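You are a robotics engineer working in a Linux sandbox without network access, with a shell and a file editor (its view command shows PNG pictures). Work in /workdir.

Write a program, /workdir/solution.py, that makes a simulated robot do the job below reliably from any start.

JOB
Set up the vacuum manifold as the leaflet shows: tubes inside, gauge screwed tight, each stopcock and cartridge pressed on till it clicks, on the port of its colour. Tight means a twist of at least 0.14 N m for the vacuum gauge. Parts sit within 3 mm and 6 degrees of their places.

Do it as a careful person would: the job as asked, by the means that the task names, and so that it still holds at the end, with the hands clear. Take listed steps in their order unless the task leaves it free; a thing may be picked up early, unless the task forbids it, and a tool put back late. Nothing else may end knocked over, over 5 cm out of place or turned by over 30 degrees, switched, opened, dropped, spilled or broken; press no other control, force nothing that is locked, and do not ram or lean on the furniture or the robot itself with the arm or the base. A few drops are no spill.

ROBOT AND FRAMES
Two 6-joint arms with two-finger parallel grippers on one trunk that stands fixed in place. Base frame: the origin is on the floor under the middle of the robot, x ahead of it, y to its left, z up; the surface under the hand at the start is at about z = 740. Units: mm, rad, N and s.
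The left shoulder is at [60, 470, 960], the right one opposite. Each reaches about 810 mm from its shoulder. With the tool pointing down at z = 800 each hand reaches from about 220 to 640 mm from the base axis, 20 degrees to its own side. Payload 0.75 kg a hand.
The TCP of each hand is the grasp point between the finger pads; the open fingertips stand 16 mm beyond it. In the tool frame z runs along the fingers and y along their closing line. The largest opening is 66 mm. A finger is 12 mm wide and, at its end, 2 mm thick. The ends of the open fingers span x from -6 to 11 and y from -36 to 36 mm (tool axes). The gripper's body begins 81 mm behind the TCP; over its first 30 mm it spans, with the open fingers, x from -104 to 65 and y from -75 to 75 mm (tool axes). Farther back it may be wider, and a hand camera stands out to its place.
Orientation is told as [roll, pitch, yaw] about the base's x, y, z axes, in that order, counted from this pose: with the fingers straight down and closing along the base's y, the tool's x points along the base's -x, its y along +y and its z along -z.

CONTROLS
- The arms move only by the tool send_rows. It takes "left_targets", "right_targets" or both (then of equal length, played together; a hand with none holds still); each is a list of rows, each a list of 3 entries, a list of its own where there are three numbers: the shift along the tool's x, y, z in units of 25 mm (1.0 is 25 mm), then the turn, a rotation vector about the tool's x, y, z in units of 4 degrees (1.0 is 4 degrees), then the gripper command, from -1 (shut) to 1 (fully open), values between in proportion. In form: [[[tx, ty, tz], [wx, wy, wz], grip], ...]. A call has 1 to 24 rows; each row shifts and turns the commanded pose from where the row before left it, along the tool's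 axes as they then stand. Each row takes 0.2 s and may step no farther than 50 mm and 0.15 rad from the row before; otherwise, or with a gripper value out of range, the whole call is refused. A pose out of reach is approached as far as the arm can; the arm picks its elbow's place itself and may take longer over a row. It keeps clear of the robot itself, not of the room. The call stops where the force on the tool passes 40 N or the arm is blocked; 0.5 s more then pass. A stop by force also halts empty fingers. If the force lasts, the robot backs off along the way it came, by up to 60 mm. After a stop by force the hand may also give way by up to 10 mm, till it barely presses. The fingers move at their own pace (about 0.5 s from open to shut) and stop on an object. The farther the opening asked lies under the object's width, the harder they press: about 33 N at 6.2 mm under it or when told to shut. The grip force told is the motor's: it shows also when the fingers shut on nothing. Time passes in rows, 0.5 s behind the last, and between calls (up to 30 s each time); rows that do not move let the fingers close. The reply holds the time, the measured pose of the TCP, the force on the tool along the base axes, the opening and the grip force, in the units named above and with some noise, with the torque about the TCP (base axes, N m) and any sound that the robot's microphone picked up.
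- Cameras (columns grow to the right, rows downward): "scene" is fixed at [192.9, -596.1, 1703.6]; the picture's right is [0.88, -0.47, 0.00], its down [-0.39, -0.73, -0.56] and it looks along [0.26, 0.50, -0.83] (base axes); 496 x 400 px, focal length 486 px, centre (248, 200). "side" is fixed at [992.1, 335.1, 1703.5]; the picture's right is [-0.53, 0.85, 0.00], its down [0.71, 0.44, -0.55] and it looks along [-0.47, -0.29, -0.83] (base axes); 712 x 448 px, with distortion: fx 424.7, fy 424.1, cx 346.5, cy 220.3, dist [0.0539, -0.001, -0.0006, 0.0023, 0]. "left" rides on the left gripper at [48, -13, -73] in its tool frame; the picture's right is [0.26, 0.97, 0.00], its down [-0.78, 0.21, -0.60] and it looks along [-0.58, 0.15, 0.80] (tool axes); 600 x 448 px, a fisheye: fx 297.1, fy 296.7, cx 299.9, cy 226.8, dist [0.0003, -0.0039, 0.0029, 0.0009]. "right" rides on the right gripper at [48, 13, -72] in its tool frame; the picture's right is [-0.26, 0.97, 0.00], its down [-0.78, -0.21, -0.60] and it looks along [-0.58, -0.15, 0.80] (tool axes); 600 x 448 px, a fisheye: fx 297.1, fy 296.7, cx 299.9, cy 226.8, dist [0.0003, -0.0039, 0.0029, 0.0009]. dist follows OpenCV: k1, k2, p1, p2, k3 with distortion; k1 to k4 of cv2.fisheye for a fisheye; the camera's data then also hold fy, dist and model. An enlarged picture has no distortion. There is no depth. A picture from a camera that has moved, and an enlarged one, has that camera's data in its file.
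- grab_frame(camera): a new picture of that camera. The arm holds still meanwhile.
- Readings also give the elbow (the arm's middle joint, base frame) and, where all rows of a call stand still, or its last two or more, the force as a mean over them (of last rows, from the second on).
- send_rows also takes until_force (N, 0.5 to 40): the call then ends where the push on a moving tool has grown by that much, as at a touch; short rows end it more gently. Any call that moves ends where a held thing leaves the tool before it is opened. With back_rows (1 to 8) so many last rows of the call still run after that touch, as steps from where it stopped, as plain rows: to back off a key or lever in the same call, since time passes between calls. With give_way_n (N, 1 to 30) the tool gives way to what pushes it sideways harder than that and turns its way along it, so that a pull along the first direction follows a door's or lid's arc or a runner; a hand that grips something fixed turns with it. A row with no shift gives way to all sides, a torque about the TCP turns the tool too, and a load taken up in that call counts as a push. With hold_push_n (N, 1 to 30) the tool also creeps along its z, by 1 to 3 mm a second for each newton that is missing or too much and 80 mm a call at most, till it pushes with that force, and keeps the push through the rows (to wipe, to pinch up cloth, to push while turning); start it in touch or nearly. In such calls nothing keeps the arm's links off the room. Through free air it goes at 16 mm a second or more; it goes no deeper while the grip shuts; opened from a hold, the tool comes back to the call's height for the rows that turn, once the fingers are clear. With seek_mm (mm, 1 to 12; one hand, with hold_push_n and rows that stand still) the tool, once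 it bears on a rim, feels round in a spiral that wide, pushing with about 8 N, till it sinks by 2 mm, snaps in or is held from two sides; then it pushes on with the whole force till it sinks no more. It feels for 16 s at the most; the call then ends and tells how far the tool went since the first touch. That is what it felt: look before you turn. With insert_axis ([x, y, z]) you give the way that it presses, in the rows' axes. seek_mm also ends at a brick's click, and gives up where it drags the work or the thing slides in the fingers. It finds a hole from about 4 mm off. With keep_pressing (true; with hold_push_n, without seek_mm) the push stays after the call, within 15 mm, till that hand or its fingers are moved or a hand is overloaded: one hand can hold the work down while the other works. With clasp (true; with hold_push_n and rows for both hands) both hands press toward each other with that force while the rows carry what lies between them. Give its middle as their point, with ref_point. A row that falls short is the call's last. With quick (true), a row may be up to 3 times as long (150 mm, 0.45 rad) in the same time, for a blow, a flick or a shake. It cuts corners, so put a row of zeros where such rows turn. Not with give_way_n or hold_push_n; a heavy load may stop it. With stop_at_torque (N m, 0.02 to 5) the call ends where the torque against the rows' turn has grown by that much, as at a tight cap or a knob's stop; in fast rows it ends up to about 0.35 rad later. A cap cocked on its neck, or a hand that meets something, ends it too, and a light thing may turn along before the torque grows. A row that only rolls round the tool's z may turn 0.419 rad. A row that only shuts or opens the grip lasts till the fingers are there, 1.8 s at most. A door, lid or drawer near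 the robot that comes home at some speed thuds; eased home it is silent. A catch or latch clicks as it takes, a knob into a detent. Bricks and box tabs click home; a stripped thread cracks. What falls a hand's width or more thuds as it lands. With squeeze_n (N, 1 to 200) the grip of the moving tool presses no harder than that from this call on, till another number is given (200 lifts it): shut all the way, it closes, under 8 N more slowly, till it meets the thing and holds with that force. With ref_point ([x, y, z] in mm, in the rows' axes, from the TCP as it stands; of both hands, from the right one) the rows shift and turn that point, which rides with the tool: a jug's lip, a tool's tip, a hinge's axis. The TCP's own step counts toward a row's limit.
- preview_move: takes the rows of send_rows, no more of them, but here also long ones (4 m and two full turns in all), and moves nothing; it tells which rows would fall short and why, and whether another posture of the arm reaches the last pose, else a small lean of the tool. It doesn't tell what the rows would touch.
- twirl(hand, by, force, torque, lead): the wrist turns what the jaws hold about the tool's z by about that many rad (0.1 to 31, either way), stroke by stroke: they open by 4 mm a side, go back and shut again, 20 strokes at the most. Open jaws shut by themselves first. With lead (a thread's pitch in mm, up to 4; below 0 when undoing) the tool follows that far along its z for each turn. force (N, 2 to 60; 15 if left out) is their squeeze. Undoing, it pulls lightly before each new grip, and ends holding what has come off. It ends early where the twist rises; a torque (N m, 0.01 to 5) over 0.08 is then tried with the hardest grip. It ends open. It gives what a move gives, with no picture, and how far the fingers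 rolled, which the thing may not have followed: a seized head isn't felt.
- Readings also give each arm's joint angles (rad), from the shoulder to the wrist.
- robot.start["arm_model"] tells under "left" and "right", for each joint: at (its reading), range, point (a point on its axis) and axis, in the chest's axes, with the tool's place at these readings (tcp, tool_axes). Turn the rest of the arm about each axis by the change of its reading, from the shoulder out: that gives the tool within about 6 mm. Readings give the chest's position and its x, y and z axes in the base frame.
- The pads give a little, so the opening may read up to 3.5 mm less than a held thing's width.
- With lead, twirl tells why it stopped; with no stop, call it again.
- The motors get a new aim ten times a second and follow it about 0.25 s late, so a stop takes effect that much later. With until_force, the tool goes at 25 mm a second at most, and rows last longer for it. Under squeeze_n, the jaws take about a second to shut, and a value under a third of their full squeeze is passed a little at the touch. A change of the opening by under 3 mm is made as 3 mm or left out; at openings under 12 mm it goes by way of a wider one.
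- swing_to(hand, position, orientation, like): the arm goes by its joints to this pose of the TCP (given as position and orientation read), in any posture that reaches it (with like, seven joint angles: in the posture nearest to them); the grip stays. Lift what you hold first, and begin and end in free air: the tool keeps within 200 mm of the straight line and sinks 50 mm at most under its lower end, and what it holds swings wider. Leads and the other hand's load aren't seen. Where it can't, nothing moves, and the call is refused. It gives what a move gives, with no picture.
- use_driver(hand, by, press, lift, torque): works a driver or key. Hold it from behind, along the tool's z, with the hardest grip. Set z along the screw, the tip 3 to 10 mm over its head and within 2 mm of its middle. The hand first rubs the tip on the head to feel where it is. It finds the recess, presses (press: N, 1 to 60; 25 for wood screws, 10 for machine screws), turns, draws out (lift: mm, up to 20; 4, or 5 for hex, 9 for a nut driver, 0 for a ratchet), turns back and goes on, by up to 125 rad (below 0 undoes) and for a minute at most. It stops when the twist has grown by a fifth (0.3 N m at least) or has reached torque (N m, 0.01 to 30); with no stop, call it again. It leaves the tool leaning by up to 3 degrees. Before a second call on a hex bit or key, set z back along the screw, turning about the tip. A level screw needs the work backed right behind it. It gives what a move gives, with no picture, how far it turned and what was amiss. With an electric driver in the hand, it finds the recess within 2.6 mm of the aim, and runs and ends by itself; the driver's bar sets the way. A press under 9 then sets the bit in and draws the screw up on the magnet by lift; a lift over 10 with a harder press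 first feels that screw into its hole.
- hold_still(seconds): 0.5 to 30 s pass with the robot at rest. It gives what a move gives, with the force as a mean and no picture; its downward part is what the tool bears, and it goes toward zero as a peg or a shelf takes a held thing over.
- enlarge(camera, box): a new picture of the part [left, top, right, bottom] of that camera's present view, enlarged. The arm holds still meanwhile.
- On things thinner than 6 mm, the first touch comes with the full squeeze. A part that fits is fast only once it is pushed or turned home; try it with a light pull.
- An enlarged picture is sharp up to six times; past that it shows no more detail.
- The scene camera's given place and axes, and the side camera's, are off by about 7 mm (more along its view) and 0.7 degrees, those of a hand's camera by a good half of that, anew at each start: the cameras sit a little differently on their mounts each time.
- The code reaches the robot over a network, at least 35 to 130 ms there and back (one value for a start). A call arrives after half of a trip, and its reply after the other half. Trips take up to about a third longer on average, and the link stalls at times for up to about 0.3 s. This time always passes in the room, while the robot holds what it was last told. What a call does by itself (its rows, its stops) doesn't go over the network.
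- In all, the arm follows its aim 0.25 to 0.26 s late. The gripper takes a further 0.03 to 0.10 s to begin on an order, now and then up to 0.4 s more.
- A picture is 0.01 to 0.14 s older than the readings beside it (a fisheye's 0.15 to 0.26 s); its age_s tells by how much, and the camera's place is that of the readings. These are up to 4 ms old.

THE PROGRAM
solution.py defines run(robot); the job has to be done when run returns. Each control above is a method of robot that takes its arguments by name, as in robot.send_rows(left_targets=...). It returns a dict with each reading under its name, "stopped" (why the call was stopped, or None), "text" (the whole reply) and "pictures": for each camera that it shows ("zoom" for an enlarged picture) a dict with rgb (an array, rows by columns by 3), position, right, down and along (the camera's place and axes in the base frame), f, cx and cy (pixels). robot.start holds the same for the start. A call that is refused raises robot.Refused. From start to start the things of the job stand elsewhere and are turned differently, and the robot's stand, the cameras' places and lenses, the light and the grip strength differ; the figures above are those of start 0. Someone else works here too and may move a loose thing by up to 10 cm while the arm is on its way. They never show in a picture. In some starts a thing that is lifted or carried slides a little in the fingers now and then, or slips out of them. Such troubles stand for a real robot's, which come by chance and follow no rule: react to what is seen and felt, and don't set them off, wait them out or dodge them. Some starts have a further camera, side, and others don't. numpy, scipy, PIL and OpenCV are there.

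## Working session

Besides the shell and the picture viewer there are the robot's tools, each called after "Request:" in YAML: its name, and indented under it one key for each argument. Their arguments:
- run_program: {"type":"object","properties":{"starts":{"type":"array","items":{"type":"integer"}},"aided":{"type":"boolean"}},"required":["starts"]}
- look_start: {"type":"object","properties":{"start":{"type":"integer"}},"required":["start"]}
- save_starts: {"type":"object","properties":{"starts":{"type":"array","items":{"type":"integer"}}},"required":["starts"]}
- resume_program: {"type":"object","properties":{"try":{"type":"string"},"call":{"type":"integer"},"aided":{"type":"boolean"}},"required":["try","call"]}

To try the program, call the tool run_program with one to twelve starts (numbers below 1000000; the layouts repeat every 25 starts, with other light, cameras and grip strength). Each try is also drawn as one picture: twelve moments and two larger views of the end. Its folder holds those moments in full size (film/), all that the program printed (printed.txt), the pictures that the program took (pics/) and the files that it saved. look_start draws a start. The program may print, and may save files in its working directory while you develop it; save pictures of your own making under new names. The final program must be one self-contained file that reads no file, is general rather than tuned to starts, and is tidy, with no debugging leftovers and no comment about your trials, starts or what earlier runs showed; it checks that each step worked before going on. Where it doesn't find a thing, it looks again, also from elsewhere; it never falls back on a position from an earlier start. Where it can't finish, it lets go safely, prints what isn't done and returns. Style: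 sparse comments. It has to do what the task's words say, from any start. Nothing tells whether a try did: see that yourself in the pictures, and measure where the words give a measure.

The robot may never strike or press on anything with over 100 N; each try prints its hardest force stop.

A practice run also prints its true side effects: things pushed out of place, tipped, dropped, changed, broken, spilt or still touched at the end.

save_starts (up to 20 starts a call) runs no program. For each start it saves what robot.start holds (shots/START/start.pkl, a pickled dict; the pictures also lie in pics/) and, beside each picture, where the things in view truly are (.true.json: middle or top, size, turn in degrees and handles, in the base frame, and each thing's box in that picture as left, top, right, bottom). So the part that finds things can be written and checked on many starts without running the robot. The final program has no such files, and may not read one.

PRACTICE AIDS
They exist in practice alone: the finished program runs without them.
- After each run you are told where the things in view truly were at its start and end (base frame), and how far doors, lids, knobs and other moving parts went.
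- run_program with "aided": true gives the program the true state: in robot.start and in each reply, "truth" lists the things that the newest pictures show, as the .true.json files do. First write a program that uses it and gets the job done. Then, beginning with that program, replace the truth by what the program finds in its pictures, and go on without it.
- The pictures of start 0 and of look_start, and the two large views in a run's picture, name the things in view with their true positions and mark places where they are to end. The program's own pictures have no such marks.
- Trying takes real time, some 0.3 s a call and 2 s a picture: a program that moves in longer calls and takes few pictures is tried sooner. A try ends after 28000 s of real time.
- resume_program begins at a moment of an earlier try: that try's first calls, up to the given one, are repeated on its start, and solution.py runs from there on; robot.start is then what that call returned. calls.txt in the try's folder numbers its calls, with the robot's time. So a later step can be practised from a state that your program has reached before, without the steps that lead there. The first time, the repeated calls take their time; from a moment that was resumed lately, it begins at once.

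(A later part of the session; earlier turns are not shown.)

```bash
cd /workdir && cat src/f_skills.py
```

```text
# ---------------------------------------------------------------- moving and looking

LOOKS = [(0, 0, 260), (-40, 0, 340), (60, 0, 340), (0, 90, 320), (0, -90, 320), (-40, 50, 240), (-40, -50, 240)]
SWEEP = [(0, 0), (-90, 0), (90, 0), (0, -120), (0, 120), (-160, -200), (-160, 200), (160, -200), (160, 200)]


class Skills:
    """Moves and looks of both hands."""

    def __init__(self, robot):
        self.robot = robot
        self.left, self.right = self.arms = [Arm(robot, 'left'), Arm(robot, 'right')]
        self.room = Room(self.arms)
        self.heard = ''

    def call(self, control, **arguments):
        try:
            reply = getattr(self.robot, control)(**arguments)
        except self.robot.Refused as refusal:
            raise Failed(f'{control} was refused: {refusal}') from None
        for arm in self.arms:
            arm.take(reply)
        self.heard += reply['text']
        return reply

    def send(self, rows, **options):
        """Plays the rows of one hand or of both together."""
        count = max(map(len, rows.values()))
        rows = {arm: mine + arm.still(count - len(mine)) for arm, mine in rows.items()}
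        for first in range(0, count, 24):
            try:
                reply = self.call('send_rows', **{arm.side + '_targets': mine[first:first + 24]
                                                  for arm, mine in rows.items()}, **options)
                for arm in filter(lambda arm: arm.held, self.arms):
                    leaving = arm in rows and 'left the tool' in (reply['stopped'] or '')
                    if leaving or arm.gap >= 4:
                        arm.held.last = arm.place() @ arm.held.pose
                    if leaving or arm.gap < 4:
                        arm.held.lost = True
                        raise Lost(f'the {arm.held.name} has slipped out of the fingers')
                if reply['stopped']:
                    raise Stopped(reply['stopped'])
            except Failed:
                for arm in rows:
                    arm.aim = arm.felt_aim()
                raise

    def follow(self, arm, path, push=0.0, free=True):
        self.send({arm: arm.rows_along(path, push) + arm.still(1)})
        if free:
            arm.learn()

    def slide(self, arm, goal, step=8.0, push=0.0, free=True):
        self.follow(arm, arm.line([arm.place(), goal], step), push, free)

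    def settle(self, arm, goal, point=(0, 0, PINCH), tolerance=0.8, tries=6):
        """Corrects the pose till a point that rides with the tool is at its goal."""
        for _ in range(tries):
            here = arm.place()
            miss = apply(goal, point) - apply(here, point)
            if np.hypot(*miss[:2]) < tolerance and abs(miss[2]) < 2.5 and apart(here, goal)[1] < 0.015:
                return
            self.slide(arm, goal)

    def jaws(self, *openings, squeeze_n=200):
        """Sets the opening of each (arm, mm) with the joints' friction unloaded."""
        rows = {}
        for arm, opening in openings:
            rows[arm] = arm.rows_to(arm.lead(arm.q, 0.0))
            arm.grip, arm.push = opening, 0.0
            rows[arm] += arm.still(5 if squeeze_n == 200 else 8)
        self.send(rows, squeeze_n=squeeze_n)

    def travel(self, arm, goal, opening=None):
        """Goes to a pose by way of a height at which the hand and its load clear everything."""
        if arm.stretch(goal) > 600:
            raise Failed(f'the {arm.side} hand cannot reach {goal[:3, 3].round()}')
        clearance, points = self.room.obstacles(), arm.outline(max(arm.gap, opening or 0))
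        start = arm.place()
        enough = min(15, clearance(apply(start, points)) - 1, clearance(apply(goal, points)) - 1)
        best = -np.inf, None
        for rise in (0, 20, 45, 80, 130):
            top = max(start[2, 3], goal[2, 3]) + rise
            over, above = (self.raised(arm, T, top if rise else T[2, 3]) for T in (start, goal))
            a, b = arm.solve(over), arm.solve(above)
            count = int(max(apart(over, above)[0] / 22, np.abs(b - a).max() / 0.08)) + 2
            shares = np.linspace(0, 1, count + 1)[1:]
            path = [a + (b - a) * s for s in (shares + (1 - np.cos(np.pi * shares)) / 2) / 2]
            if rise:
                path = arm.line([start, over], 15) + path + arm.line([above, goal], 12)
            least = clearance(np.vstack([apply(arm.place(q), points) for q in path]))
            best = max(best, (least, path), key=lambda option: option[0])
            if least >= enough:
                break
        if best[0] < min(enough, 3):
            raise Failed(f'the {arm.side} hand has no clear way to {goal[:3, 3].round()}')
        if opening is not None:
            arm.grip = opening
        self.follow(arm, best[1])

    @staticmethod
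    def raised(arm, T, height):
        """The pose T at this height, drawn in toward the shoulder as far as needed to reach it."""
        high = shift(z=height - T[2, 3]) @ T
        inward = unit((arm.shoulder - apply(high, arm.wrist)) * [1, 1, 0])
        for _ in range(40):
            if arm.stretch(high) <= max(590, arm.stretch(T)) + 0.01:
                break
            high = shift(*4 * inward) @ high
        return high

    @staticmethod
    def home(arm):
        return tool(0, 0, arm.shoulder * [1, 0.9, 1] + [270, 0, 30])

    def park(self, arm):
        self.travel(arm, self.home(arm))

    def picture(self, arm, points=None):
        """A view of the hand's camera, enlarged round some points (in the camera's frame) if any are given."""
        if points is None:
            picture = self.robot.grab_frame(camera=arm.side)['pictures'][arm.side]
        else:
            size = arm.fisheye.size
            pixels = arm.fisheye.project(points).clip(0, size)
            low, high = pixels.min(0), pixels.max(0)
            side = np.clip((high - low).max() + 30, 120, size[1])
            corner = np.clip((low + high - side) / 2, 0, size - side)
            box = [int(corner[0]), int(corner[1]), int(corner[0] + side), int(corner[1] + side)]
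            picture = self.robot.enlarge(camera=arm.side, box=box)['pictures']['zoom']
        view = View(picture, arm.place() @ arm.lens)
        view.blockers.append((finger_solids(arm.gap), inv(arm.lens), 0.8))
        return view

    def calibrate_lens(self, arm):
        """Finds where the camera sits on the hand from the outline of the open fingers."""
        shape, X = finger_edges(arm.gap), inv(arm.lens)
        view = self.picture(arm, apply(X, shape.points))
        view.blockers = []
        guesses = [X @ shift(*step) for step in itertools.product(np.arange(-9, 10, 2.0), repeat=3)]
        fits = [Fit(view, shape, guess, (8, 0.005), floor=8) for guess in best_guesses(view, shape, X, guesses, 4)]
        fit = max(fits, key=lambda fit: fit.score)
        if fit.score > 0.8:
            arm.flange = arm.flange @ arm.lens @ fit.X
            arm.lens = inv(fit.X)
        return fit.score > 0.8

    def look_pose(self, arm, point, distance, tilts=(0, 12, 24, 36)):
        """A pose from which the point is seen past the fingertips."""
        sight = arm.lens[:3, 3] + distance * unit(np.array([-0.33, -0.006 * arm.lens[1, 3], 0.94]))
        headings = (0, 20, -20, 45, -45, 80, -80) if tilts[0] == 0 else arm.bearing(point) + np.array([-15, 0, 15])
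        poses = [tool(heading, tilt, point) @ shift(*-sight) for tilt in tilts for heading in headings]
        return next((T for T in poses if arm.ease(T) > 0.4), max(poses, key=arm.ease))

    def add_blockers(self, arm, view, target):
        blockers = [(thing.shape(), inv(view.camera) @ thing.pose, 1.0)
                    for thing in self.room.standing() if thing is not target]
        if arm.held:
            blockers.append((arm.held.cover, inv(arm.lens) @ arm.held.pose, 1.0))
        view.blockers = view.blockers[:1] + blockers

    @staticmethod
    def paints(view, X, rack):
        """Colours of the painted parts in a rack, by their keys."""
        eye, colours = inv(X)[:3, 3], {}
        for key, (kind, position) in rack.parts.items():
            if kind in (STOPCOCK, CARTRIDGE):
                z, radius = kind.paint
                toward = np.degrees(np.arctan2(eye[1] - position[1], eye[0] - position[0]))
                points = np.array([apply(shift(*position) @ spin(toward + a), [radius, 0, z + dz])
                                   for a in (-45, -20, 0, 20, 45) for dz in (-1.5, 0, 1.5)])
                points = points[~rack.shape(key).hides(points, eye, 0.3)]
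                colours[key] = view.colour(apply(X, points)) if len(points) > 4 else None
        return colours

    def colours(self, view, thing, X):
        """The colours in sight of the lid's ports or of the parts in a rack."""
        colours = self.paints(view, X, thing)
        if thing is self.room.lid and not thing.parts:
            colours = {i: view.colour(apply(X, Shape().ring(PORT_TOP, 6.5, x, y).points)) for i, (x, y) in enumerate(PORTS)}
        return {key: colour for key, colour in colours.items() if colour is not None}

    @staticmethod
    def plausible(view, thing, fit):
        T = view.camera @ fit.X
        return fit.score > 0.66 and fit.count >= 60 and lean_of(T) < 8 and abs(T[2, 3] - thing.height) < 22

    def hunt(self, arm, view, thing, centre, radius, yaws):
        """Searches a view for the thing near a point; gives the fit, or None."""
        self.add_blockers(arm, view, thing)
        shape = thing.shape()
        fits = [Fit(view, shape, inv(view.camera) @ T, (15, 0.06))
                for T in search(view, shape, thing.height, centre, radius, yaws)]
        for fit in sorted(fits, key=lambda fit: -fit.score * fit.share ** 0.5):
            if fit.share > 0.55 and fit.score > 0.68 and self.plausible(view, thing, fit):
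                fit = best_slot(view, shape, fit, thing.pitch)
                vivid = [saturation(colour) > 0.3 for colour in self.colours(view, thing, fit.X).values()]
                if self.room.vacant(thing, view.camera @ fit.X) and sum(vivid) >= 0.75 * len(vivid):
                    return fit
        return None

    def survey(self, arm, things, points):
        """Looks at one point after the other till all the things are found."""
        for point in points:
            missing = [thing for thing in things if thing.spot is None]
            if not missing:
                return
            self.travel(arm, self.look_pose(arm, [*point, TABLE], 340))
            view = self.picture(arm)
            for thing in missing:
                yaws = np.arange(-90 - thing.turns / 2, -90 + thing.turns / 2, 3.0)
                fit = self.hunt(arm, view, thing, point, 160, yaws)
                if fit:
                    thing.put(view.camera @ fit.X)
                    self.room.record(arm, thing, fit)
                    view.camera = arm.place() @ arm.lens
            for thing in missing:
                if thing.spot is not None and self.look_at(arm, thing, *LOOKS[0]) is None:
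                    self.room.forget(thing)

    def measure(self, arm, thing, view=None, blockers=(), pitch=0):
        """The thing's pose as the hand sees it from where it is, or None if it is not near its place."""
        if thing.fallen:
            return self.measure_fallen(arm, thing)
        shape = thing.shape()
        if view is None:
            view = self.picture(arm, apply(inv(arm.place() @ arm.lens) @ thing.pose, shape.points))
        self.add_blockers(arm, view, thing)
        view.blockers += blockers
        moves = [range(-15, 16, 3), range(-15, 16, 3), [0], [0], [0], (-0.05, 0, 0.05)]
        fit = best_slot(view, shape, refit(view, shape, inv(view.camera) @ thing.pose, (5, 0.025), moves), pitch)
        if not self.plausible(view, thing, fit):
            return None
        self.room.record(arm, thing, fit)
        seen = arm.place() @ arm.lens @ fit.X
        far, angle = apart(seen, thing.pose)
        if far > 4 or angle > 0.03:
            self.room.sightings.pop()
            self.room.put(thing, seen)
            self.room.record(arm, thing, fit)
        for key, colour in self.colours(view, thing, fit.X).items():
            thing.hues[key] = thing.hues.get(key, 0) + saturation(colour) ** 2 * np.exp(1j * hue(colour))
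        return arm.place() @ arm.lens @ fit.X

    def fit_fallen(self, view, thing, poses, count, sigma):
        """Fits of a fallen thing near these poses, the best first."""
        fits = [Fit(view, thing.body, inv(view.camera) @ T, sigma, frame=thing.middle)
                for T in scan(view, thing.body, poses, count)]
        merits = [(fit.score - 0.45) * fit.total * thing.credit(view, fit.X) * (fit.share > 0.25) for fit in fits]
        return [fits[i] for i in np.argsort(merits)[::-1] if merits[i] > 0]

    def close_up(self, arm, thing, T):
        middle = (T @ thing.middle)[:3, 3]
        return self.picture(arm, apply(inv(arm.place() @ arm.lens), 2 * apply(T, thing.body.points) - middle))

    def measure_fallen(self, arm, thing):
        view = self.close_up(arm, thing, thing.pose)
        self.add_blockers(arm, view, thing)
        fits = self.fit_fallen(view, thing, [shift(z=z) @ thing.pose for z in (-8, -4, 0, 4, 8)], 5, (6, 0.1))
        if not fits or fits[0].score < 0.6:
            return None
        thing.put(view.camera @ fits[0].X)
        return thing.pose

    def find_fallen(self, arm, thing):
        """Searches round the place of the fall, and looks closely at the likeliest finds; gives the thing's pose."""
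        tiles = np.array(list(itertools.product(range(-150, 151, 50), repeat=2)))
        for centre in (thing.pose @ thing.middle)[:2, 3] + SWEEP:
            look = self.look_pose(arm, [*centre, TABLE + 50], 270)
            if arm.ease(look) < 0:
                continue
            self.travel(arm, look, OPEN)
            view, places = self.picture(arm), []
            self.add_blockers(arm, view, thing)
            for fit in self.fit_fallen(view, thing, self.room.lying(thing, centre + tiles), 30, (10, 0.2)):
                place = (view.camera @ fit.X @ thing.middle)[:2, 3]
                if len(places) < 3 and all(np.linalg.norm(place - other) > 25 for other in places):
                    places.append(place)
                    close = self.close_up(arm, thing, view.camera @ fit.X)
                    close.blockers = view.blockers
                    fits = self.fit_fallen(close, thing, self.room.lying(thing, [place]), 30, (10, 0.2))
                    if fits and fits[0].score > 0.68 and fits[0].count > 50:
                        thing.put(close.camera @ fits[0].X)
                        return thing.pose
        raise Failed(f'the {thing.name} is not found after its fall')

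    def look_at(self, arm, thing, dx, dy, distance):
        """Looks at the whole thing from above and searches for it if it has been moved; gives its pose, or None."""
        centre, middle = thing.spot[:2], thing.height + 0.6 * thing.body.points[:, 2].max()
        self.travel(arm, self.look_pose(arm, [centre[0] + dx, centre[1] + dy, middle], distance),
                    None if arm.held else OPEN)
        seen = self.measure(arm, thing, pitch=thing.pitch)
        if seen is not None:
            return seen
        view = self.picture(arm)
        fit = self.hunt(arm, view, thing, centre, 150, thing.spot[3] + np.arange(-60, 61, 3.0))
        if not fit:
            return None
        before = thing.pose
        self.room.put(thing, view.camera @ fit.X)
        seen = self.measure(arm, thing)
        if seen is None:
            self.room.put(thing, before)
        return seen

    def locate(self, arm, thing, enough=lambda: True):
        """Looks at the thing from one side after the other till it is seen well enough."""
        if thing.fallen:
            return self.find_fallen(arm, thing)
        for look in LOOKS:
            seen = self.look_at(arm, thing, *look)
            if seen is not None and enough():
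                return seen
        raise Failed(f'the {thing.name} is not seen well')
```

```bash
cd /workdir && cat src/g_handling.py
```

```text
# ---------------------------------------------------------------- handling

HEADINGS = np.arange(-180, 180, 10.0)
ASIDE = [(0, 0), (0, 0), (0, 1), (0, -1), (1, 0), (-1, 0)]  # offsets of the aim from try to try


def pinch(heading, tilt, point):
    """The tool's pose that pinches this point."""
    return tool(heading, tilt, point) @ shift(z=-PINCH)


class Handling(Skills):
    """Taking things, checking how they sit in the fingers, and setting them into others."""

    @staticmethod
    def merits(arm, poses, opening, rise, clearance):
        """How well the hand gets to each pose of the tool and up from it."""
        points, merits = hand_points(opening, arm.lens[:3, 3]), []
        for T in poses:
            merit = min(arm.ease(T), arm.ease(shift(z=rise) @ T), 1.0)
            if merit > -0.3:
                merit = min(merit, (clearance(apply(T, points)) - 2) / 6)
            merits.append(merit - abs(wrap(yaw_of(T) + 180 - arm.bearing(T[:3, 3]))) / 600)
        return np.array(merits)

    def reach_for(self, arm, thing, local, opening, rise):
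        """Brings the open fingers round a point of the thing; gives the thing's pose, or None if it has been moved."""
        before = thing.pose
        self.travel(arm, shift(z=rise) @ before @ local, OPEN)
        seen = self.measure(arm, thing)
        if seen is None or apart(before, thing.pose)[0] > 7:
            self.locate(arm, thing)
            seen = None
        if apart(before, thing.pose)[0] > 10 or apart(before, thing.pose)[1] > 0.08:
            return None
        if seen is None:
            seen = thing.pose
            self.travel(arm, shift(z=rise) @ seen @ local, OPEN)
        arm.grip = opening
        self.slide(arm, shift(z=rise - 4) @ seen @ local, step=3)
        self.slide(arm, seen @ local, step=6)
        closer = self.measure(arm, thing)
        seen = seen if closer is None or apart(closer @ local, seen @ local)[0] > 5 else closer
        self.settle(arm, seen @ local, tolerance=1.0, tries=4)
        return seen

    def close_on(self, arm, thing, stand, point, width, corners):
        """Shuts the fingers on a thing at the pose stand, and tells whether they hold it."""
        self.jaws((arm, 0.0))
        if not width - 5 < arm.gap < width + 4:
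            self.jaws((arm, width + 12))
            return False
        held = inv(arm.place()) @ stand
        arm.held = Held(thing, stand, shift(y=-apply(held, point)[1]) @ held, point, corners)
        return True

    def rise(self, arm, height, step=8.0):
        here = arm.place()
        self.slide(arm, self.raised(arm, here, here[2, 3] + height), step, free=False)

    def back_off(self, arm):
        """Rises till the hand and what it holds are clear of everything."""
        clearance, points, here = self.room.obstacles(), arm.outline(), arm.place()
        heights = range(0, 161, 20)
        self.rise(arm, next((h for h in heights if clearance(apply(shift(z=h) @ here, points)) > 15), heights[-1]))

    def inspect(self, arm, view=None):
        """Measures how the held thing sits in the fingers; tells whether it was seen there."""
        held = arm.held
        if view is None:
            view = self.picture(arm, apply(inv(arm.lens) @ held.pose, held.corners))
        view.blockers = view.blockers[:1]
        across = unit(held.pose[1, :3] * [1, 1, 0])
        frame = pose(np.c_[np.cross(across, UP), across, UP], held.point)
        moves = [range(-8, 9, 2), [0], range(-16, 11, 2), [0], np.arange(-0.3, 0.31, 0.04), [0]]
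        fit = refit(view, held.shape, inv(arm.lens) @ held.pose, (3, 0.6, 3, 0.015, 0.06, 0.015), moves, frame)
        if fit.score < 0.55 or fit.count < 20:
            return False
        turn = lever_turn(view, fit.X) if held.shape is STOPCOCK.shape else None
        held.pose = arm.lens @ fit.X @ spin(turn or 0.0)
        return True

    def present(self, arm, thing, seat, heights):
        """Brings the held thing over its seat in the other, lower after each look; gives the seat's pose."""
        for leeway in (7, 12, 20):
            goal = thing.pose @ seat
            for i, height in enumerate(heights):
                over = shift(z=height) @ goal @ inv(arm.held.pose)
                if i:
                    self.slide(arm, over, step=5)
                else:
                    self.travel(arm, over)
                self.inspect(arm)
                seen = self.measure(arm, thing)
                if not i and (seen is None or apart(seen @ seat, goal)[0] > leeway):
                    break
                goal = goal if seen is None else seen @ seat
            else:
                return goal
            self.locate(arm, thing)
        raise Failed(f'the {thing.name} is not seen past the {arm.held.name}')

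    def align(self, arm, goal, height, tolerance=1.0):
        self.settle(arm, shift(z=height) @ goal @ inv(arm.held.pose), arm.held.pose[:3, 3], tolerance)

    def height_over(self, arm, goal):
        return (inv(goal) @ arm.place() @ arm.held.pose)[2, 3]

    def lower(self, arm, goal, height, push=0.0, step=4.0):
        """Moves the held thing straight to a height over the goal; gives the height that it got to."""
        path = arm.line([arm.place(), shift(z=height) @ goal @ inv(arm.held.pose)], step)
        self.follow(arm, path + path[-1:], np.r_[np.linspace(arm.push, push, len(path)), push], free=False)
        return self.height_over(arm, goal)

    def insert(self, arm, thing, seat, depth):
        """Leads the held part into a hole of this depth; gives the seat's pose and how far over it the part has stopped."""
        goal = self.present(arm, thing, seat, [depth + 25, depth + 5])
        self.align(arm, goal, depth + 2, 1.1)
        self.lower(arm, goal, depth - 4, step=2)
        return goal, self.lower(arm, goal, 0, push=2.5, step=2)

    def let_go(self, arm, opening, rise):
        """Opens the fingers and draws them up and back from what they held."""
        arm.load, arm.held = 0.0, None
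        self.jaws((arm, arm.grip))
        here = arm.place()
        self.jaws((arm, opening))
        back = here @ shift(z=-rise / 2)
        self.follow(arm, arm.line([here, back, self.raised(arm, back, here[2, 3] + rise)], 6), free=False)

    def set_down(self, arm, goal):
        thing = arm.held.thing
        self.travel(arm, shift(z=40) @ goal @ inv(arm.held.pose))
        self.inspect(arm)
        self.align(arm, goal, 32)
        with suppress(Stopped):
            self.lower(arm, goal, -1, push=1.5)
        thing.drop(goal)
        self.let_go(arm, min(arm.gap + 16, OPEN), 60)

    @staticmethod
    def landings(part, grip, tilt):
        """Poses of a part on the table near its place, as the tool sets it down at this tilt."""
        spots = sorted(itertools.product(range(300, 561, 40), range(-460, -139, 40)),
                       key=lambda spot: np.linalg.norm(spot - part.spot[:2]))
        for spot, heading in itertools.product(spots, range(-180, 180, 30)):
            T = pinch(heading, tilt, (*spot, TABLE)) @ inv(grip)
            yield shift(z=TABLE - apply(T, part.kind.corners)[:, 2].min()) @ T

    def righting(self, part, slot, opening):
        """A grip on a fallen part, the pose to set it down in, and whether that is its slot or just a step toward it."""
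        arm, kind, clearance = self.right, part.kind, self.room.obstacles(skip=[part])
        lying = shift(z=max(TABLE - apply(part.pose, part.body.points)[:, 2].min(), 0)) @ part.pose

        def merits(poses):
            return self.merits(arm, poses, opening, 45, clearance)

        options = []
        for tilt in range(-175, 181, 5):
            grips = np.array([pinch(heading, tilt, kind.point) for heading in HEADINGS])
            slopes = (lying @ grips)[:, 2]
            usable = (slopes[:, 2] < -0.62) & (slopes[:, 0] < 0.72) & (np.abs(slopes[:, 1]) < 0.15)
            options += sorted(zip(merits(lying @ grips[usable]), HEADINGS[usable], itertools.repeat(tilt)))[-1:]
        for lean, (merit, heading, tilt) in itertools.product((0, 90, 180), sorted(options, reverse=True)):
            grip, rest = pinch(heading, tilt, kind.point), tilt - np.sign(tilt) * lean
            if merit < 0.1 or not -45 <= rest <= 50:
                continue
            if lean == 0:
                goals = slot @ np.array([spin(yaw) for yaw in ([0] if kind is STOPCOCK else HEADINGS)])
                there = merits(goals @ grip)
                if there.max() > 0.1:
                    return grip, goals[there.argmax()], True
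                continue
            later = np.array([pinch(heading + yaw, way * (lean - 45), kind.point) for yaw in (0, 180) for way in (1, -1)])
            for goal in self.landings(part, grip, rest):
                if (merits([goal @ grip])[0] > 0.3 and clearance(apply(goal, kind.corners), table=False) > 30
                        and merits(goal @ later).max() > 0.5):
                    return grip, goal, False
        raise Failed(f'the fallen {kind.name} is out of reach')

    def stand_up(self, rack, key):
        """Finds a part that has fallen and stands it in its rack again, by way of the table if it must be turned over."""
        arm, part, (kind, position) = self.right, self.room.part, rack.slots[key]
        opening = 2 * kind.radius + 16
        for _ in range(8):
            off = inv(rack.pose @ shift(*position)) @ self.locate(arm, part)
            if np.linalg.norm(off[:3, 3]) < 7 and lean_of(off) < 10:
                break
            grip, goal, upright = self.righting(part, rack.pose @ shift(*position), opening)
            seen = self.reach_for(arm, part, grip, opening, 40)
            if seen is None or not self.close_on(arm, part, seen, kind.point, 2 * kind.radius, kind.corners):
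                self.back_off(arm)
                continue
            part.carried = True
            self.rise(arm, 35)
            self.inspect(arm)
            if not upright:
                self.set_down(arm, goal)
            elif self.slot_in(rack, inv(rack.pose) @ goal, opening):
                break
        else:
            raise Failed(f'the fallen {kind.name} cannot be stood up')
        rack.parts[key], self.room.part = (kind, position), None

    def slot_in(self, rack, seat, opening):
        arm, depth = self.right, rack.body.points[:, 2].max() - seat[2, 3]
        for aside in ASIDE:
            if self.insert(arm, rack, seat @ shift(*aside), depth)[1] < 4:
                self.let_go(arm, opening, 50)
                return True
            self.rise(arm, depth + 15)
        self.set_down(arm, arm.held.origin)
        return False
```

```bash
cd /workdir && cat src/h_job.py
```

```text
# ---------------------------------------------------------------- the job

THREAD_TOP = -4.6  # the gauge's foot under the port's top as the thread begins
GAUGE_SEAT = -9.7
SOCKET = 9.0  # how deep a stopcock or a cartridge sits
STROKE = 2.6
TIGHT = 0.27  # N m as read, of which up to 0.1 is the wrist's friction


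class Job(Handling):
    port_hues = gauge_port = None

    def prepare(self):
        for arm in self.arms:
            home = self.home(arm)
            angles = Rotation.from_matrix(home[:3, :3] @ DOWN).as_euler('xyz')
            self.call('swing_to', hand=arm.side, position=list(home[:3, 3]), orientation=list(angles),
                      like=[0, 0, 0, 1.7, 0, 1.4, 0])
            arm.aim = home
        self.jaws((self.left, OPEN), (self.right, OPEN))
        room = self.room
        for arm, things in ((self.left, [room.carrier, room.lid, room.tank]),
                            (self.right, [room.cocks, room.cartridges, room.tubes, room.tank])):
            side = np.sign(arm.shoulder[1])
            points = [(x, side * y) for x, y in ((420, 300), (600, 320), (480, 80), (330, 200), (600, 200), (480, 450),
                                                 (660, 420), (330, 400), (400, 0))]
            for point in points:
                self.travel(arm, self.look_pose(arm, [*point, TABLE], 340))
                if self.calibrate_lens(arm):
                    break
            self.survey(arm, things, points)
            if room.tank.spot is not None:
                self.locate(arm, room.tank)
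            self.park(arm)
        for thing in room.things:
            if thing.spot is None:
                raise Failed(f'the {thing.name} is not found')

    def tank_place(self):
        """A free place for the tank at which the right hand reaches all the ports and the left hand its middle."""
        tank, left, right = self.room.tank, self.left, self.right
        lid = RIM - LID_PLUG + PORT_TOP
        options = []
        for x, y, yaw in itertools.product(range(300, 500, 10), range(-60, 121, 10), range(-125, -50, 5)):
            T = shift(x, y, TABLE) @ spin(yaw)
            gauge, port, knob = apply(T, [(*GAUGE_PORT, lid + 45), (*PORTS[0], lid + 95), np.add(KNOB, [0, 0, RIM + 15])])
            if apply(T, [(-130, -58, 0), (130, -58, 0)])[:, 0].min() > 240:
                cost = (3 * max(right.stretch(pinch(0, 0, gauge)) - 565, 0)
                        + max(right.stretch(pinch(right.bearing(port), 30, port)) - 560, 0)
                        + max(left.stretch(pinch(0, 0, knob)) - 570, 0)
                        + 0.03 * apart(T, tank.pose)[0] + 5 * apart(T, tank.pose)[1])
                options.append((cost, T))
        clearance = self.room.obstacles(skip=[tank])
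        ring = Shape(8).rect(-130, 130, -58, 58, 0).points
        walls = np.vstack([ring + [0, 0, z] for z in (3, 14, 26, 45, 80)])
        best = np.inf, tank.pose
        for cost, T in sorted(options, key=lambda option: option[0]):
            if cost > best[0]:
                break
            least = clearance(apply(T, walls), table=False)
            if least > 8 and cost + 2 * max(25 - least, 0) < best[0]:
                way = np.vstack([apply(between(tank.pose, T, share), walls) for share in (0.2, 0.4, 0.6, 0.8)])
                if clearance(way, table=False) > 8:
                    best = cost + 2 * max(25 - least, 0), T
        return best[1]

    def grip_tank(self, goal):
        """Both hands take the tank by its end walls; tells whether they hold it."""
        tank = self.room.tank
        clearance, tilts = self.room.obstacles(skip=[tank]), range(0, 50, 5)
        for arm, end in ((self.left, -125.7), (self.right, 125.7)):
            grips = [pinch(90, tilt, (end, 0, RIM - 16)) for tilt in tilts]
            # Near full stretch the joints' friction reads as a large force.
            merits = [min(0.5, *self.merits(arm, [tank.pose @ grip, goal @ grip], 34, 45, clearance))
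                      - max(arm.stretch(tank.pose @ grip) - 470, 0) / 200 - lean / 400 for lean, grip in zip(tilts, grips)]
            if self.reach_for(arm, tank, grips[np.argmax(merits)], 34, 40) is None:
                return False
        self.jaws((self.left, 0.0), (self.right, 0.0))
        return all(4 < arm.gap < 13 for arm in self.arms)

    def carry_tank(self, goal):
        tank = self.room.tank
        grips = {arm: inv(tank.pose) @ arm.place() for arm in self.arms}
        for _ in range(8):
            start = tank.pose
            count = int(max(apart(start, goal)[0], 130 * apart(start, goal)[1]) / 5) + 2
            poses = [shift(z=z) @ start for z in (2, 4, 6)]
            poses += [shift(z=6) @ between(start, goal, (i + 1) / count) for i in range(count)]
            poses += [shift(z=z) @ goal for z in (6, 4, 2, 0, 0)]
            push = [-2, -4, -5] + [-5] * count + [-5, -5, -4, -2, 0]
            with suppress(Stopped):
                self.send({arm: arm.rows_along([arm.solve(T @ grips[arm]) for T in poses], push) for arm in self.arms})
            tank.put(between(*(arm.place() @ inv(grips[arm]) for arm in self.arms), 0.5))
            if apart(tank.pose, goal)[0] < 12 or min(arm.gap for arm in self.arms) < 4:
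                return

    def draw_tank(self):
        """Moves the tank to where the right hand can work on all of it."""
        tank = self.room.tank
        for _ in range(4):
            goal = self.tank_place()
            if apart(tank.pose, goal)[0] < 20 and apart(tank.pose, goal)[1] < 0.2:
                return
            if self.grip_tank(goal):
                self.carry_tank(goal)
            self.jaws((self.left, 34), (self.right, 34))
            for arm in self.arms:
                self.rise(arm, 45)
            self.park(self.right)
            self.locate(self.left, tank)

    def grip_for(self, thing, point, opening, rise):
        """A grip of the left hand across the carrier or the lid that also suits its way into the tank."""
        arm, options = self.left, list(itertools.product((0, 180), range(0, 35, 5)))
        grips, over = [pinch(heading, tilt, point) for heading, tilt in options], shift(z=RIM) @ self.room.tank.pose
        merits = np.minimum(self.merits(arm, thing.pose @ grips, opening, rise, self.room.obstacles(skip=[thing])),
                            self.merits(arm, over @ grips, opening, 25, lambda _: 10))
        return grips[np.argmax(merits - np.array(options)[:, 1] / 150)]

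    def fetch(self, thing, point, width, opening, load):
        arm = self.left
        for _ in range(4):
            seen = self.reach_for(arm, thing, self.grip_for(thing, point, opening, 60), opening, 40)
            if seen is None:
                continue
            if self.close_on(arm, thing, seen, point, width, thing.body.corners()):
                thing.carried, arm.load = True, load
                self.rise(arm, 40)
                self.inspect(arm)
                return
            self.rise(arm, 40)
        raise Failed(f'the {thing.name} could not be taken')

    def watch(self):
        """Where the tank is for the left hand, from one picture of the right camera that also shows what is held."""
        arm, tank = self.left, self.room.tank
        here = arm.place() @ arm.held.pose
        X = inv(self.right.place() @ self.right.lens)
        view = self.picture(self.right, apply(X, np.vstack([apply(here, arm.held.corners), apply(tank.pose, tank.body.corners())])))
        view.blockers.append((finger_solids(arm.gap), X @ arm.place(), 3.0))
        held = refit(view, arm.held.shape, X @ here, (4, 0.015), [range(-12, 13, 3)] * 2 + [(-4, 0, 4), [0], [0], [0]])
        seen = self.measure(self.right, tank, view, [(arm.held.cover, held.X, 1.0)])
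        if seen is None:
            return None
        if held.score < 0.7:
            return tank.pose
        return level(here @ inv(self.right.place() @ self.right.lens @ held.X) @ seen)

    def hover(self, thing):
        """Brings what the left hand holds just over the tank's rim; gives the tank's pose."""
        arm, tank = self.left, self.room.tank
        for _ in range(3):
            self.travel(self.right, self.look_pose(self.right, apply(tank.pose, [20, 0, RIM + 45]), 310, (35, 25)), OPEN)
            before = tank.pose
            self.travel(arm, shift(z=RIM + 18) @ before @ inv(arm.held.pose))
            self.inspect(arm)
            seen = self.watch()
            if seen is not None and apart(seen, before)[0] < 12:
                self.align(arm, seen, RIM + 12)
                closer = self.watch()
                return seen if closer is None or apart(closer, seen)[0] > 7 else closer
            self.park(arm)
            self.locate(self.right, tank)
        raise Failed(f'the {thing.name} could not be brought over the tank')

    def dip_in(self, rim, dip):
        """Dips one end of the held thing into the rim, leads it up to the wall there, and levels it lower down."""
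        arm = self.left
        poses = [rim @ twist([x, 0, z, 0, np.radians(dip) * share, 0]) @ inv(arm.held.pose)
                 for x, z, share in ((-3, 5 + 2 * dip, 1), (-3, -1, 1), (1, -2, 1), (1, -9, 0.5), (0, -15, 0))]
        self.slide(arm, poses[0], step=4)
        self.settle(arm, poses[0], arm.held.pose[:3, 3], 1.0, 4)
        self.follow(arm, arm.line([arm.place()] + poses[1:], 2), free=False)
        self.inspect(arm)
        return self.height_over(arm, rim) < -9 and lean_of(inv(rim) @ arm.place() @ arm.held.pose) < 2.2

    def set_in(self, thing, seat, dip, opening, rise):
        """Lowers the carrier or the lid onto its seat in the tank and lets go."""
        arm = self.left
        for aside in ASIDE:
            goal = self.hover(thing) @ shift(z=seat)
            if self.dip_in(goal @ shift(*aside, RIM - seat), dip):
                if RIM - seat > 25:
                    self.lower(arm, goal, 10, step=6)
                if self.lower(arm, goal, -3, push=1.5, step=2.5) < 3:
                    thing.stand(goal, TABLE + seat)
                    self.let_go(arm, opening, rise)
                    return
            self.lower(arm, goal, RIM - seat + 20)
        raise Failed(f'the {thing.name} does not go into the tank')

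    def sits(self, arm, thing):
        """Looks whether the carrier or the lid lies level on its seat."""
        seen = self.locate(arm, thing)
        return lean_of(seen) < 1.8 and abs(seen[2, 3] - thing.height) < 4

    def put_in_tank(self, thing, seat, dip, point, width, opening, rise, load):
        arm = self.left
        for _ in range(3):
            if thing.fallen and not arm.held:
                self.park(self.right)
                far, angle = apart(self.locate(arm, thing), shift(z=seat) @ self.room.tank.pose)
                if far < 9 and angle < 0.04:
                    thing.stand(thing.pose, TABLE + seat)
                    if self.sits(arm, thing):
                        return self.park(arm)
            if not arm.held:
                self.fetch(thing, point, width, opening, load)
            self.set_in(thing, seat, dip, opening - 2, rise)
            if self.sits(arm, thing):
                return self.park(arm)
        raise Failed(f'the {thing.name} does not sit in the tank')

    def put_carrier(self):
        self.put_in_tank(self.room.carrier, TANK_FLOOR, 4.5, KNOB, 18, 32, 70, 1.5)

    def centre_carrier(self):
        """The carrier has some play, and the tubes push it aside: slides it back to the middle of the tank."""
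        arm, tank, carrier = self.left, self.room.tank, self.room.carrier
        self.park(self.right)
        for _ in range(4):
            rim = apply(self.locate(arm, tank), [0, 0, RIM])
            seen = self.measure(arm, carrier)
            miss = rim - apply(self.locate(arm, carrier) if seen is None else seen, [0, 0, 30])
            if np.hypot(*miss[:2]) < 1.4:
                return
            seen = self.reach_for(arm, carrier, self.grip_for(carrier, KNOB_TOP, 28, 40), 28, 45)
            if seen is not None and self.close_on(arm, carrier, seen, KNOB_TOP, 18, [KNOB_TOP]):
                goal = shift(*miss[:2]) @ seen @ inv(arm.held.pose)
                self.settle(arm, goal, arm.held.pose[:3, 3], 0.7)
                self.let_go(arm, 28, 50)

    def put_lid(self):
        self.put_in_tank(self.room.lid, RIM - LID_PLUG, 2.5, BAR, 29.5, 46, 50, 3.5)

    def take(self, rack, key, seat, opening, depth):
        """The right hand takes a part out of its rack, in a grip that also suits its seat."""
        if key not in rack.parts:
            self.stand_up(rack, key)
        arm, (kind, position) = self.right, rack.parts[key]
        part, tilts = Part(kind), [0] if kind is GAUGE else range(15, 50, 5)
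        headings = HEADINGS[np.abs(wrap(2 * HEADINGS)) <= 50] if kind is STOPCOCK else HEADINGS
        for _ in range(4):
            clearance, options = self.room.obstacles(without=key), []
            for tilt in tilts:
                grips = [pinch(heading, tilt, kind.point) for heading in headings]
                here = self.merits(arm, rack.pose @ shift(*position) @ grips, opening, 60, clearance)
                there = self.merits(arm, seat @ grips, opening, depth + 20, clearance)
                merits = np.minimum(here, there if kind is STOPCOCK else there.max()) + 0.05 * here
                options.append((merits.max() - abs(tilt - 27) / 100, tilt, grips[merits.argmax()]))
            local = shift(*position) @ max(options)[2]
            seen = self.reach_for(arm, rack, local, opening, kind.length - kind.grip + 20)
            if seen is None:
                continue
            if self.close_on(arm, part, seen @ shift(*position), kind.point, 2 * kind.radius, kind.corners):
                del rack.parts[key]
                self.room.part, part.carried = part, True
                self.rise(arm, rack.body.points[:, 2].max() - kind.foot + 12, 5)
                self.inspect(arm)
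                return
            self.rise(arm, 40)
        raise Failed(f'a {kind.name} could not be taken')

    def facing(self, thing, seat, opening, depth):
        """The seat of the held round part, turned to where the hand has most room."""
        seats = np.array([seat @ spin(heading) for heading in HEADINGS])
        poses = thing.pose @ seats @ inv(self.right.held.pose)
        return seats[self.merits(self.right, poses, opening, depth + 20, self.room.obstacles()).argmax()]

    def put_tube(self, i):
        arm, carrier = self.right, self.room.carrier
        position = (*PORTS[i], 4.0)
        if not arm.held:
            self.take(self.room.tubes, ('tube', 4 - i), carrier.pose @ shift(*position) @ shift(z=12), 27, RIM - 20)
        for aside in ASIDE:
            seat = self.facing(carrier, shift(*position) @ shift(*aside, 12), 27, RIM - 20) @ shift(z=-12)
            goal = self.present(arm, carrier, seat, [RIM - TANK_FLOOR + 12, HOLE_TOP + 4])
            self.align(arm, goal, HOLE_TOP + 1, 1.4)
            if self.lower(arm, goal, HOLE_TOP - 16) < HOLE_TOP - 10:
                self.lower(arm, goal, 10)
                carrier.parts['tube', i] = TUBE, position
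                self.let_go(arm, 22, 60)
                return
            self.rise(arm, 30)
        raise Failed('a tube does not go into the carrier')

    def roll(self, goal, height, angle, push=0.0, step=0.1):
        """Rolls the right wrist to this angle, with the gauge's axis kept on the port's."""
        arm = self.right
        yaw, turn = yaw_of(inv(goal) @ arm.place() @ arm.held.pose), angle - arm.q[5]
        turns = np.linspace(0, np.degrees(turn), int(abs(turn) / step) + 2)[1:]
        path = [arm.solve(goal @ shift(z=height) @ spin(yaw - t) @ inv(arm.held.pose)) for t in turns]
        with suppress(Stopped):
            self.send({arm: arm.rows_along(path, push) + arm.still(2)})

    def twist_felt(self):
        return self.right.reply['right_wrist_torque'][2]

    def start_gauge(self):
        """Sets the held gauge into its port and turns it into the thread; gives the port's pose."""
        arm, lid = self.right, self.room.lid
        for aside in ASIDE:
            seat = shift(*np.add(GAUGE_PORT, aside), PORT_TOP)
            seat = seat @ spin(np.degrees(arm.solve(lid.pose @ seat @ inv(arm.held.pose))[5] + STROKE))
            goal = self.present(arm, lid, seat, [30, 8])
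            self.align(arm, goal, 4)
            self.lower(arm, goal, THREAD_TOP - 1, push=1.5, step=2)
            if self.height_over(arm, goal) < THREAD_TOP + 2.5:
                arm.held.fast = True
                self.roll(goal, THREAD_TOP - 1.5, STROKE, push=2)
                self.inspect(arm)
                if self.height_over(arm, goal) < THREAD_TOP + 1.2:
                    return goal
                self.roll(goal, THREAD_TOP + 3, -STROKE - 0.3)
                arm.held.fast = False
            self.rise(arm, 25)
        raise Failed('the gauge does not find its thread')

    def tighten_gauge(self, goal):
        """Screws the gauge down stroke by stroke, in a grip that slips before the thread could strip."""
        arm = self.right
        for stroke in range(1, 9):
            height = max(THREAD_TOP - 1.25 * stroke, GAUGE_SEAT)
            self.jaws((arm, 52))
            self.roll(goal, height, -STROKE, step=0.13)
            self.jaws((arm, 0.0), squeeze_n=22 if stroke < 5 else 30)
            if arm.gap < 34:
                arm.held.lost = True
                raise Lost('the gauge has come out of its port')
            tight = 0
            for _ in range(20):
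                if arm.q[5] > (STROKE + 0.2 if tight else STROKE - 0.3):
                    break
                turn = 0.15 if tight else min(1.0 if stroke > 1 else 2.5, STROKE - arm.q[5])
                self.roll(goal, height - 1, arm.q[5] + turn, push=0.5, step=0.04 if tight else 0.08)
                tight = tight + 1 if self.twist_felt() > TIGHT else 0
                if tight > 1:
                    return
        raise Failed('the gauge does not get tight')

    def put_gauge(self):
        arm, lid = self.right, self.room.lid
        if self.port_hues is None:
            self.port_hues = self.read_colours(lid, range(len(PORTS)))
        if not arm.held:
            self.take(self.room.cocks, ('gauge', 0), lid.pose @ shift(*GAUGE_PORT, PORT_TOP), 56, 20)
        if not arm.held.fast:
            self.gauge_port = self.start_gauge()
        self.tighten_gauge(self.gauge_port)
        lid.parts['gauge', 0] = GAUGE, (*GAUGE_PORT, PORT_TOP + GAUGE_SEAT)
        self.let_go(arm, 56, 45)

    def read_colours(self, thing, keys):
        """The hues, as complex numbers, of these ports or parts of the thing."""
        thing.hues = {}
        self.locate(self.right, thing, lambda: all(abs(thing.hues.get(key, 0)) > 0.08 for key in keys))
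        return np.array([thing.hues[key] for key in keys])

    def match(self, rack):
        """For each port, the key of the rack's part that has its colour."""
        keys = [key for key, (kind, _) in rack.parts.items() if kind is not GAUGE]
        misses = np.abs(np.angle(np.outer(self.port_hues, self.read_colours(rack, keys).conj())))
        return [keys[j] for j in linear_sum_assignment(misses ** 2)[1]]

    def press(self, goal, kind):
        """Presses the held part down and eases off again, harder each time, till it clicks."""
        arm = self.right
        for push in (10, 13, 16, 19):
            # A stopcock cannot be turned once it has clicked.
            if kind is STOPCOCK and self.inspect(arm) and abs(yaw_of(inv(goal) @ arm.place() @ arm.held.pose)) > 1.5:
                self.lower(arm, goal, 0.5, push=1, step=2)
            seated = arm.solve(shift(z=-0.5) @ goal @ inv(arm.held.pose))
            ramp = push * np.array([0.3, 0.5, 0.7, 0.85, 1, 1, 1, 1, 0.7, 0.4, 0.15, 0.05])
            self.heard = ''
            with suppress(Stopped):
                self.follow(arm, [seated] * len(ramp), ramp, free=False)
            if 'snap' in self.heard or 'click' in self.heard:
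                return True
            if self.height_over(arm, goal) < -2.5:
                self.inspect(arm)
        return False

    def put_part(self, rack, kind, i, height):
        """Presses the part that has the colour of port i home at this height of the lid."""
        arm, lid, opening = self.right, self.room.lid, 34
        if not rack.order:
            rack.order = self.match(rack)
        if not arm.held:
            self.take(rack, rack.order[i], lid.pose @ shift(*PORTS[i], height), opening - 2, SOCKET)
        for aside in ASIDE:
            seat = shift(*np.add(PORTS[i], aside), height)
            if kind is CARTRIDGE:
                seat = self.facing(lid, seat, opening, SOCKET)
            goal, short = self.insert(arm, lid, seat, SOCKET)
            if short < SOCKET - 2 and self.press(goal, kind):
                lid.parts[kind.name, i] = kind, (*PORTS[i], height)
                self.let_go(arm, opening, 50)
                return
            self.rise(arm, 25)
        raise Failed(f'a {kind.name} does not click in')

    def put_cock(self, i):
        self.put_part(self.room.cocks, STOPCOCK, i, PORT_TOP - SOCKET)

    def put_cartridge(self, i):
        self.put_part(self.room.cartridges, CARTRIDGE, i, PORT_TOP + STOPCOCK.length - 2 * SOCKET)

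    def check(self):
        """Looks whether the lid still lies on the tank and each port bears the cartridge of its colour."""
        lid = self.room.lid
        hues = self.read_colours(lid, [(CARTRIDGE.name, i) for i in range(len(PORTS))])
        if np.abs(np.angle(hues / self.port_hues)).max() > 0.6 or not self.sits(self.right, lid):
            raise Failed('the manifold does not look as it should')
        self.park(self.right)

    def regain(self):
        """Brings the hands into free air after a mishap, and notes what has fallen."""
        for arm in self.arms:
            held = arm.held
            if held and (held.lost or not held.thing.carried):
                if held.thing.carried:
                    held.thing.drop(held.last)
                self.let_go(arm, min(arm.gap + 20, OPEN), 20)
            elif not held and arm.grip == 0:
                self.jaws((arm, min(arm.gap + 20, OPEN)))
        for arm in self.arms:
            if not (arm.held and arm.held.fast):
                self.back_off(arm)
        if self.right.held and self.right.held.thing.fallen:
            self.set_down(self.right, self.right.held.origin)

    def attempt(self, step, *arguments):
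        """Does a step, and takes it up again after a mishap."""
        for _ in range(4):
            try:
                return step(*arguments)
            except Failed as failure:
                print('Trying again:', failure)
                with suppress(Failed):
                    self.regain()
        return step(*arguments)

    def give_up(self):
        with suppress(Failed):
            self.regain()
        for arm in self.arms:
            with suppress(Failed):
                if arm.held and arm.held.fast:
                    self.let_go(arm, OPEN, 50)
                elif arm.held:
                    self.set_down(arm, arm.held.origin)
                self.park(arm)

    def steps(self):
        def each(name, step):
            return [(f'{name} {i + 1}', step, i) for i in range(len(PORTS))]

        return [('finding the things', self.prepare), ('drawing the tank near', self.draw_tank),
                ('tube carrier', self.put_carrier), *each('tube', self.put_tube),
                ('centring the carrier', self.centre_carrier), ('lid', self.put_lid), ('gauge', self.put_gauge),
                *each('stopcock', self.put_cock), *each('cartridge', self.put_cartridge), ('last check', self.check)]


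def run(robot):
    job = Job(robot)
    steps = job.steps()
    for i, (_, step, *arguments) in enumerate(steps):
        try:
            job.attempt(step, *arguments)
        except Exception as failure:
            print(f'Stopped: {failure}. Not done:', ', '.join(name for name, *_ in steps[i:]))
            job.give_up()
            return
    print('The manifold is set up.')
```

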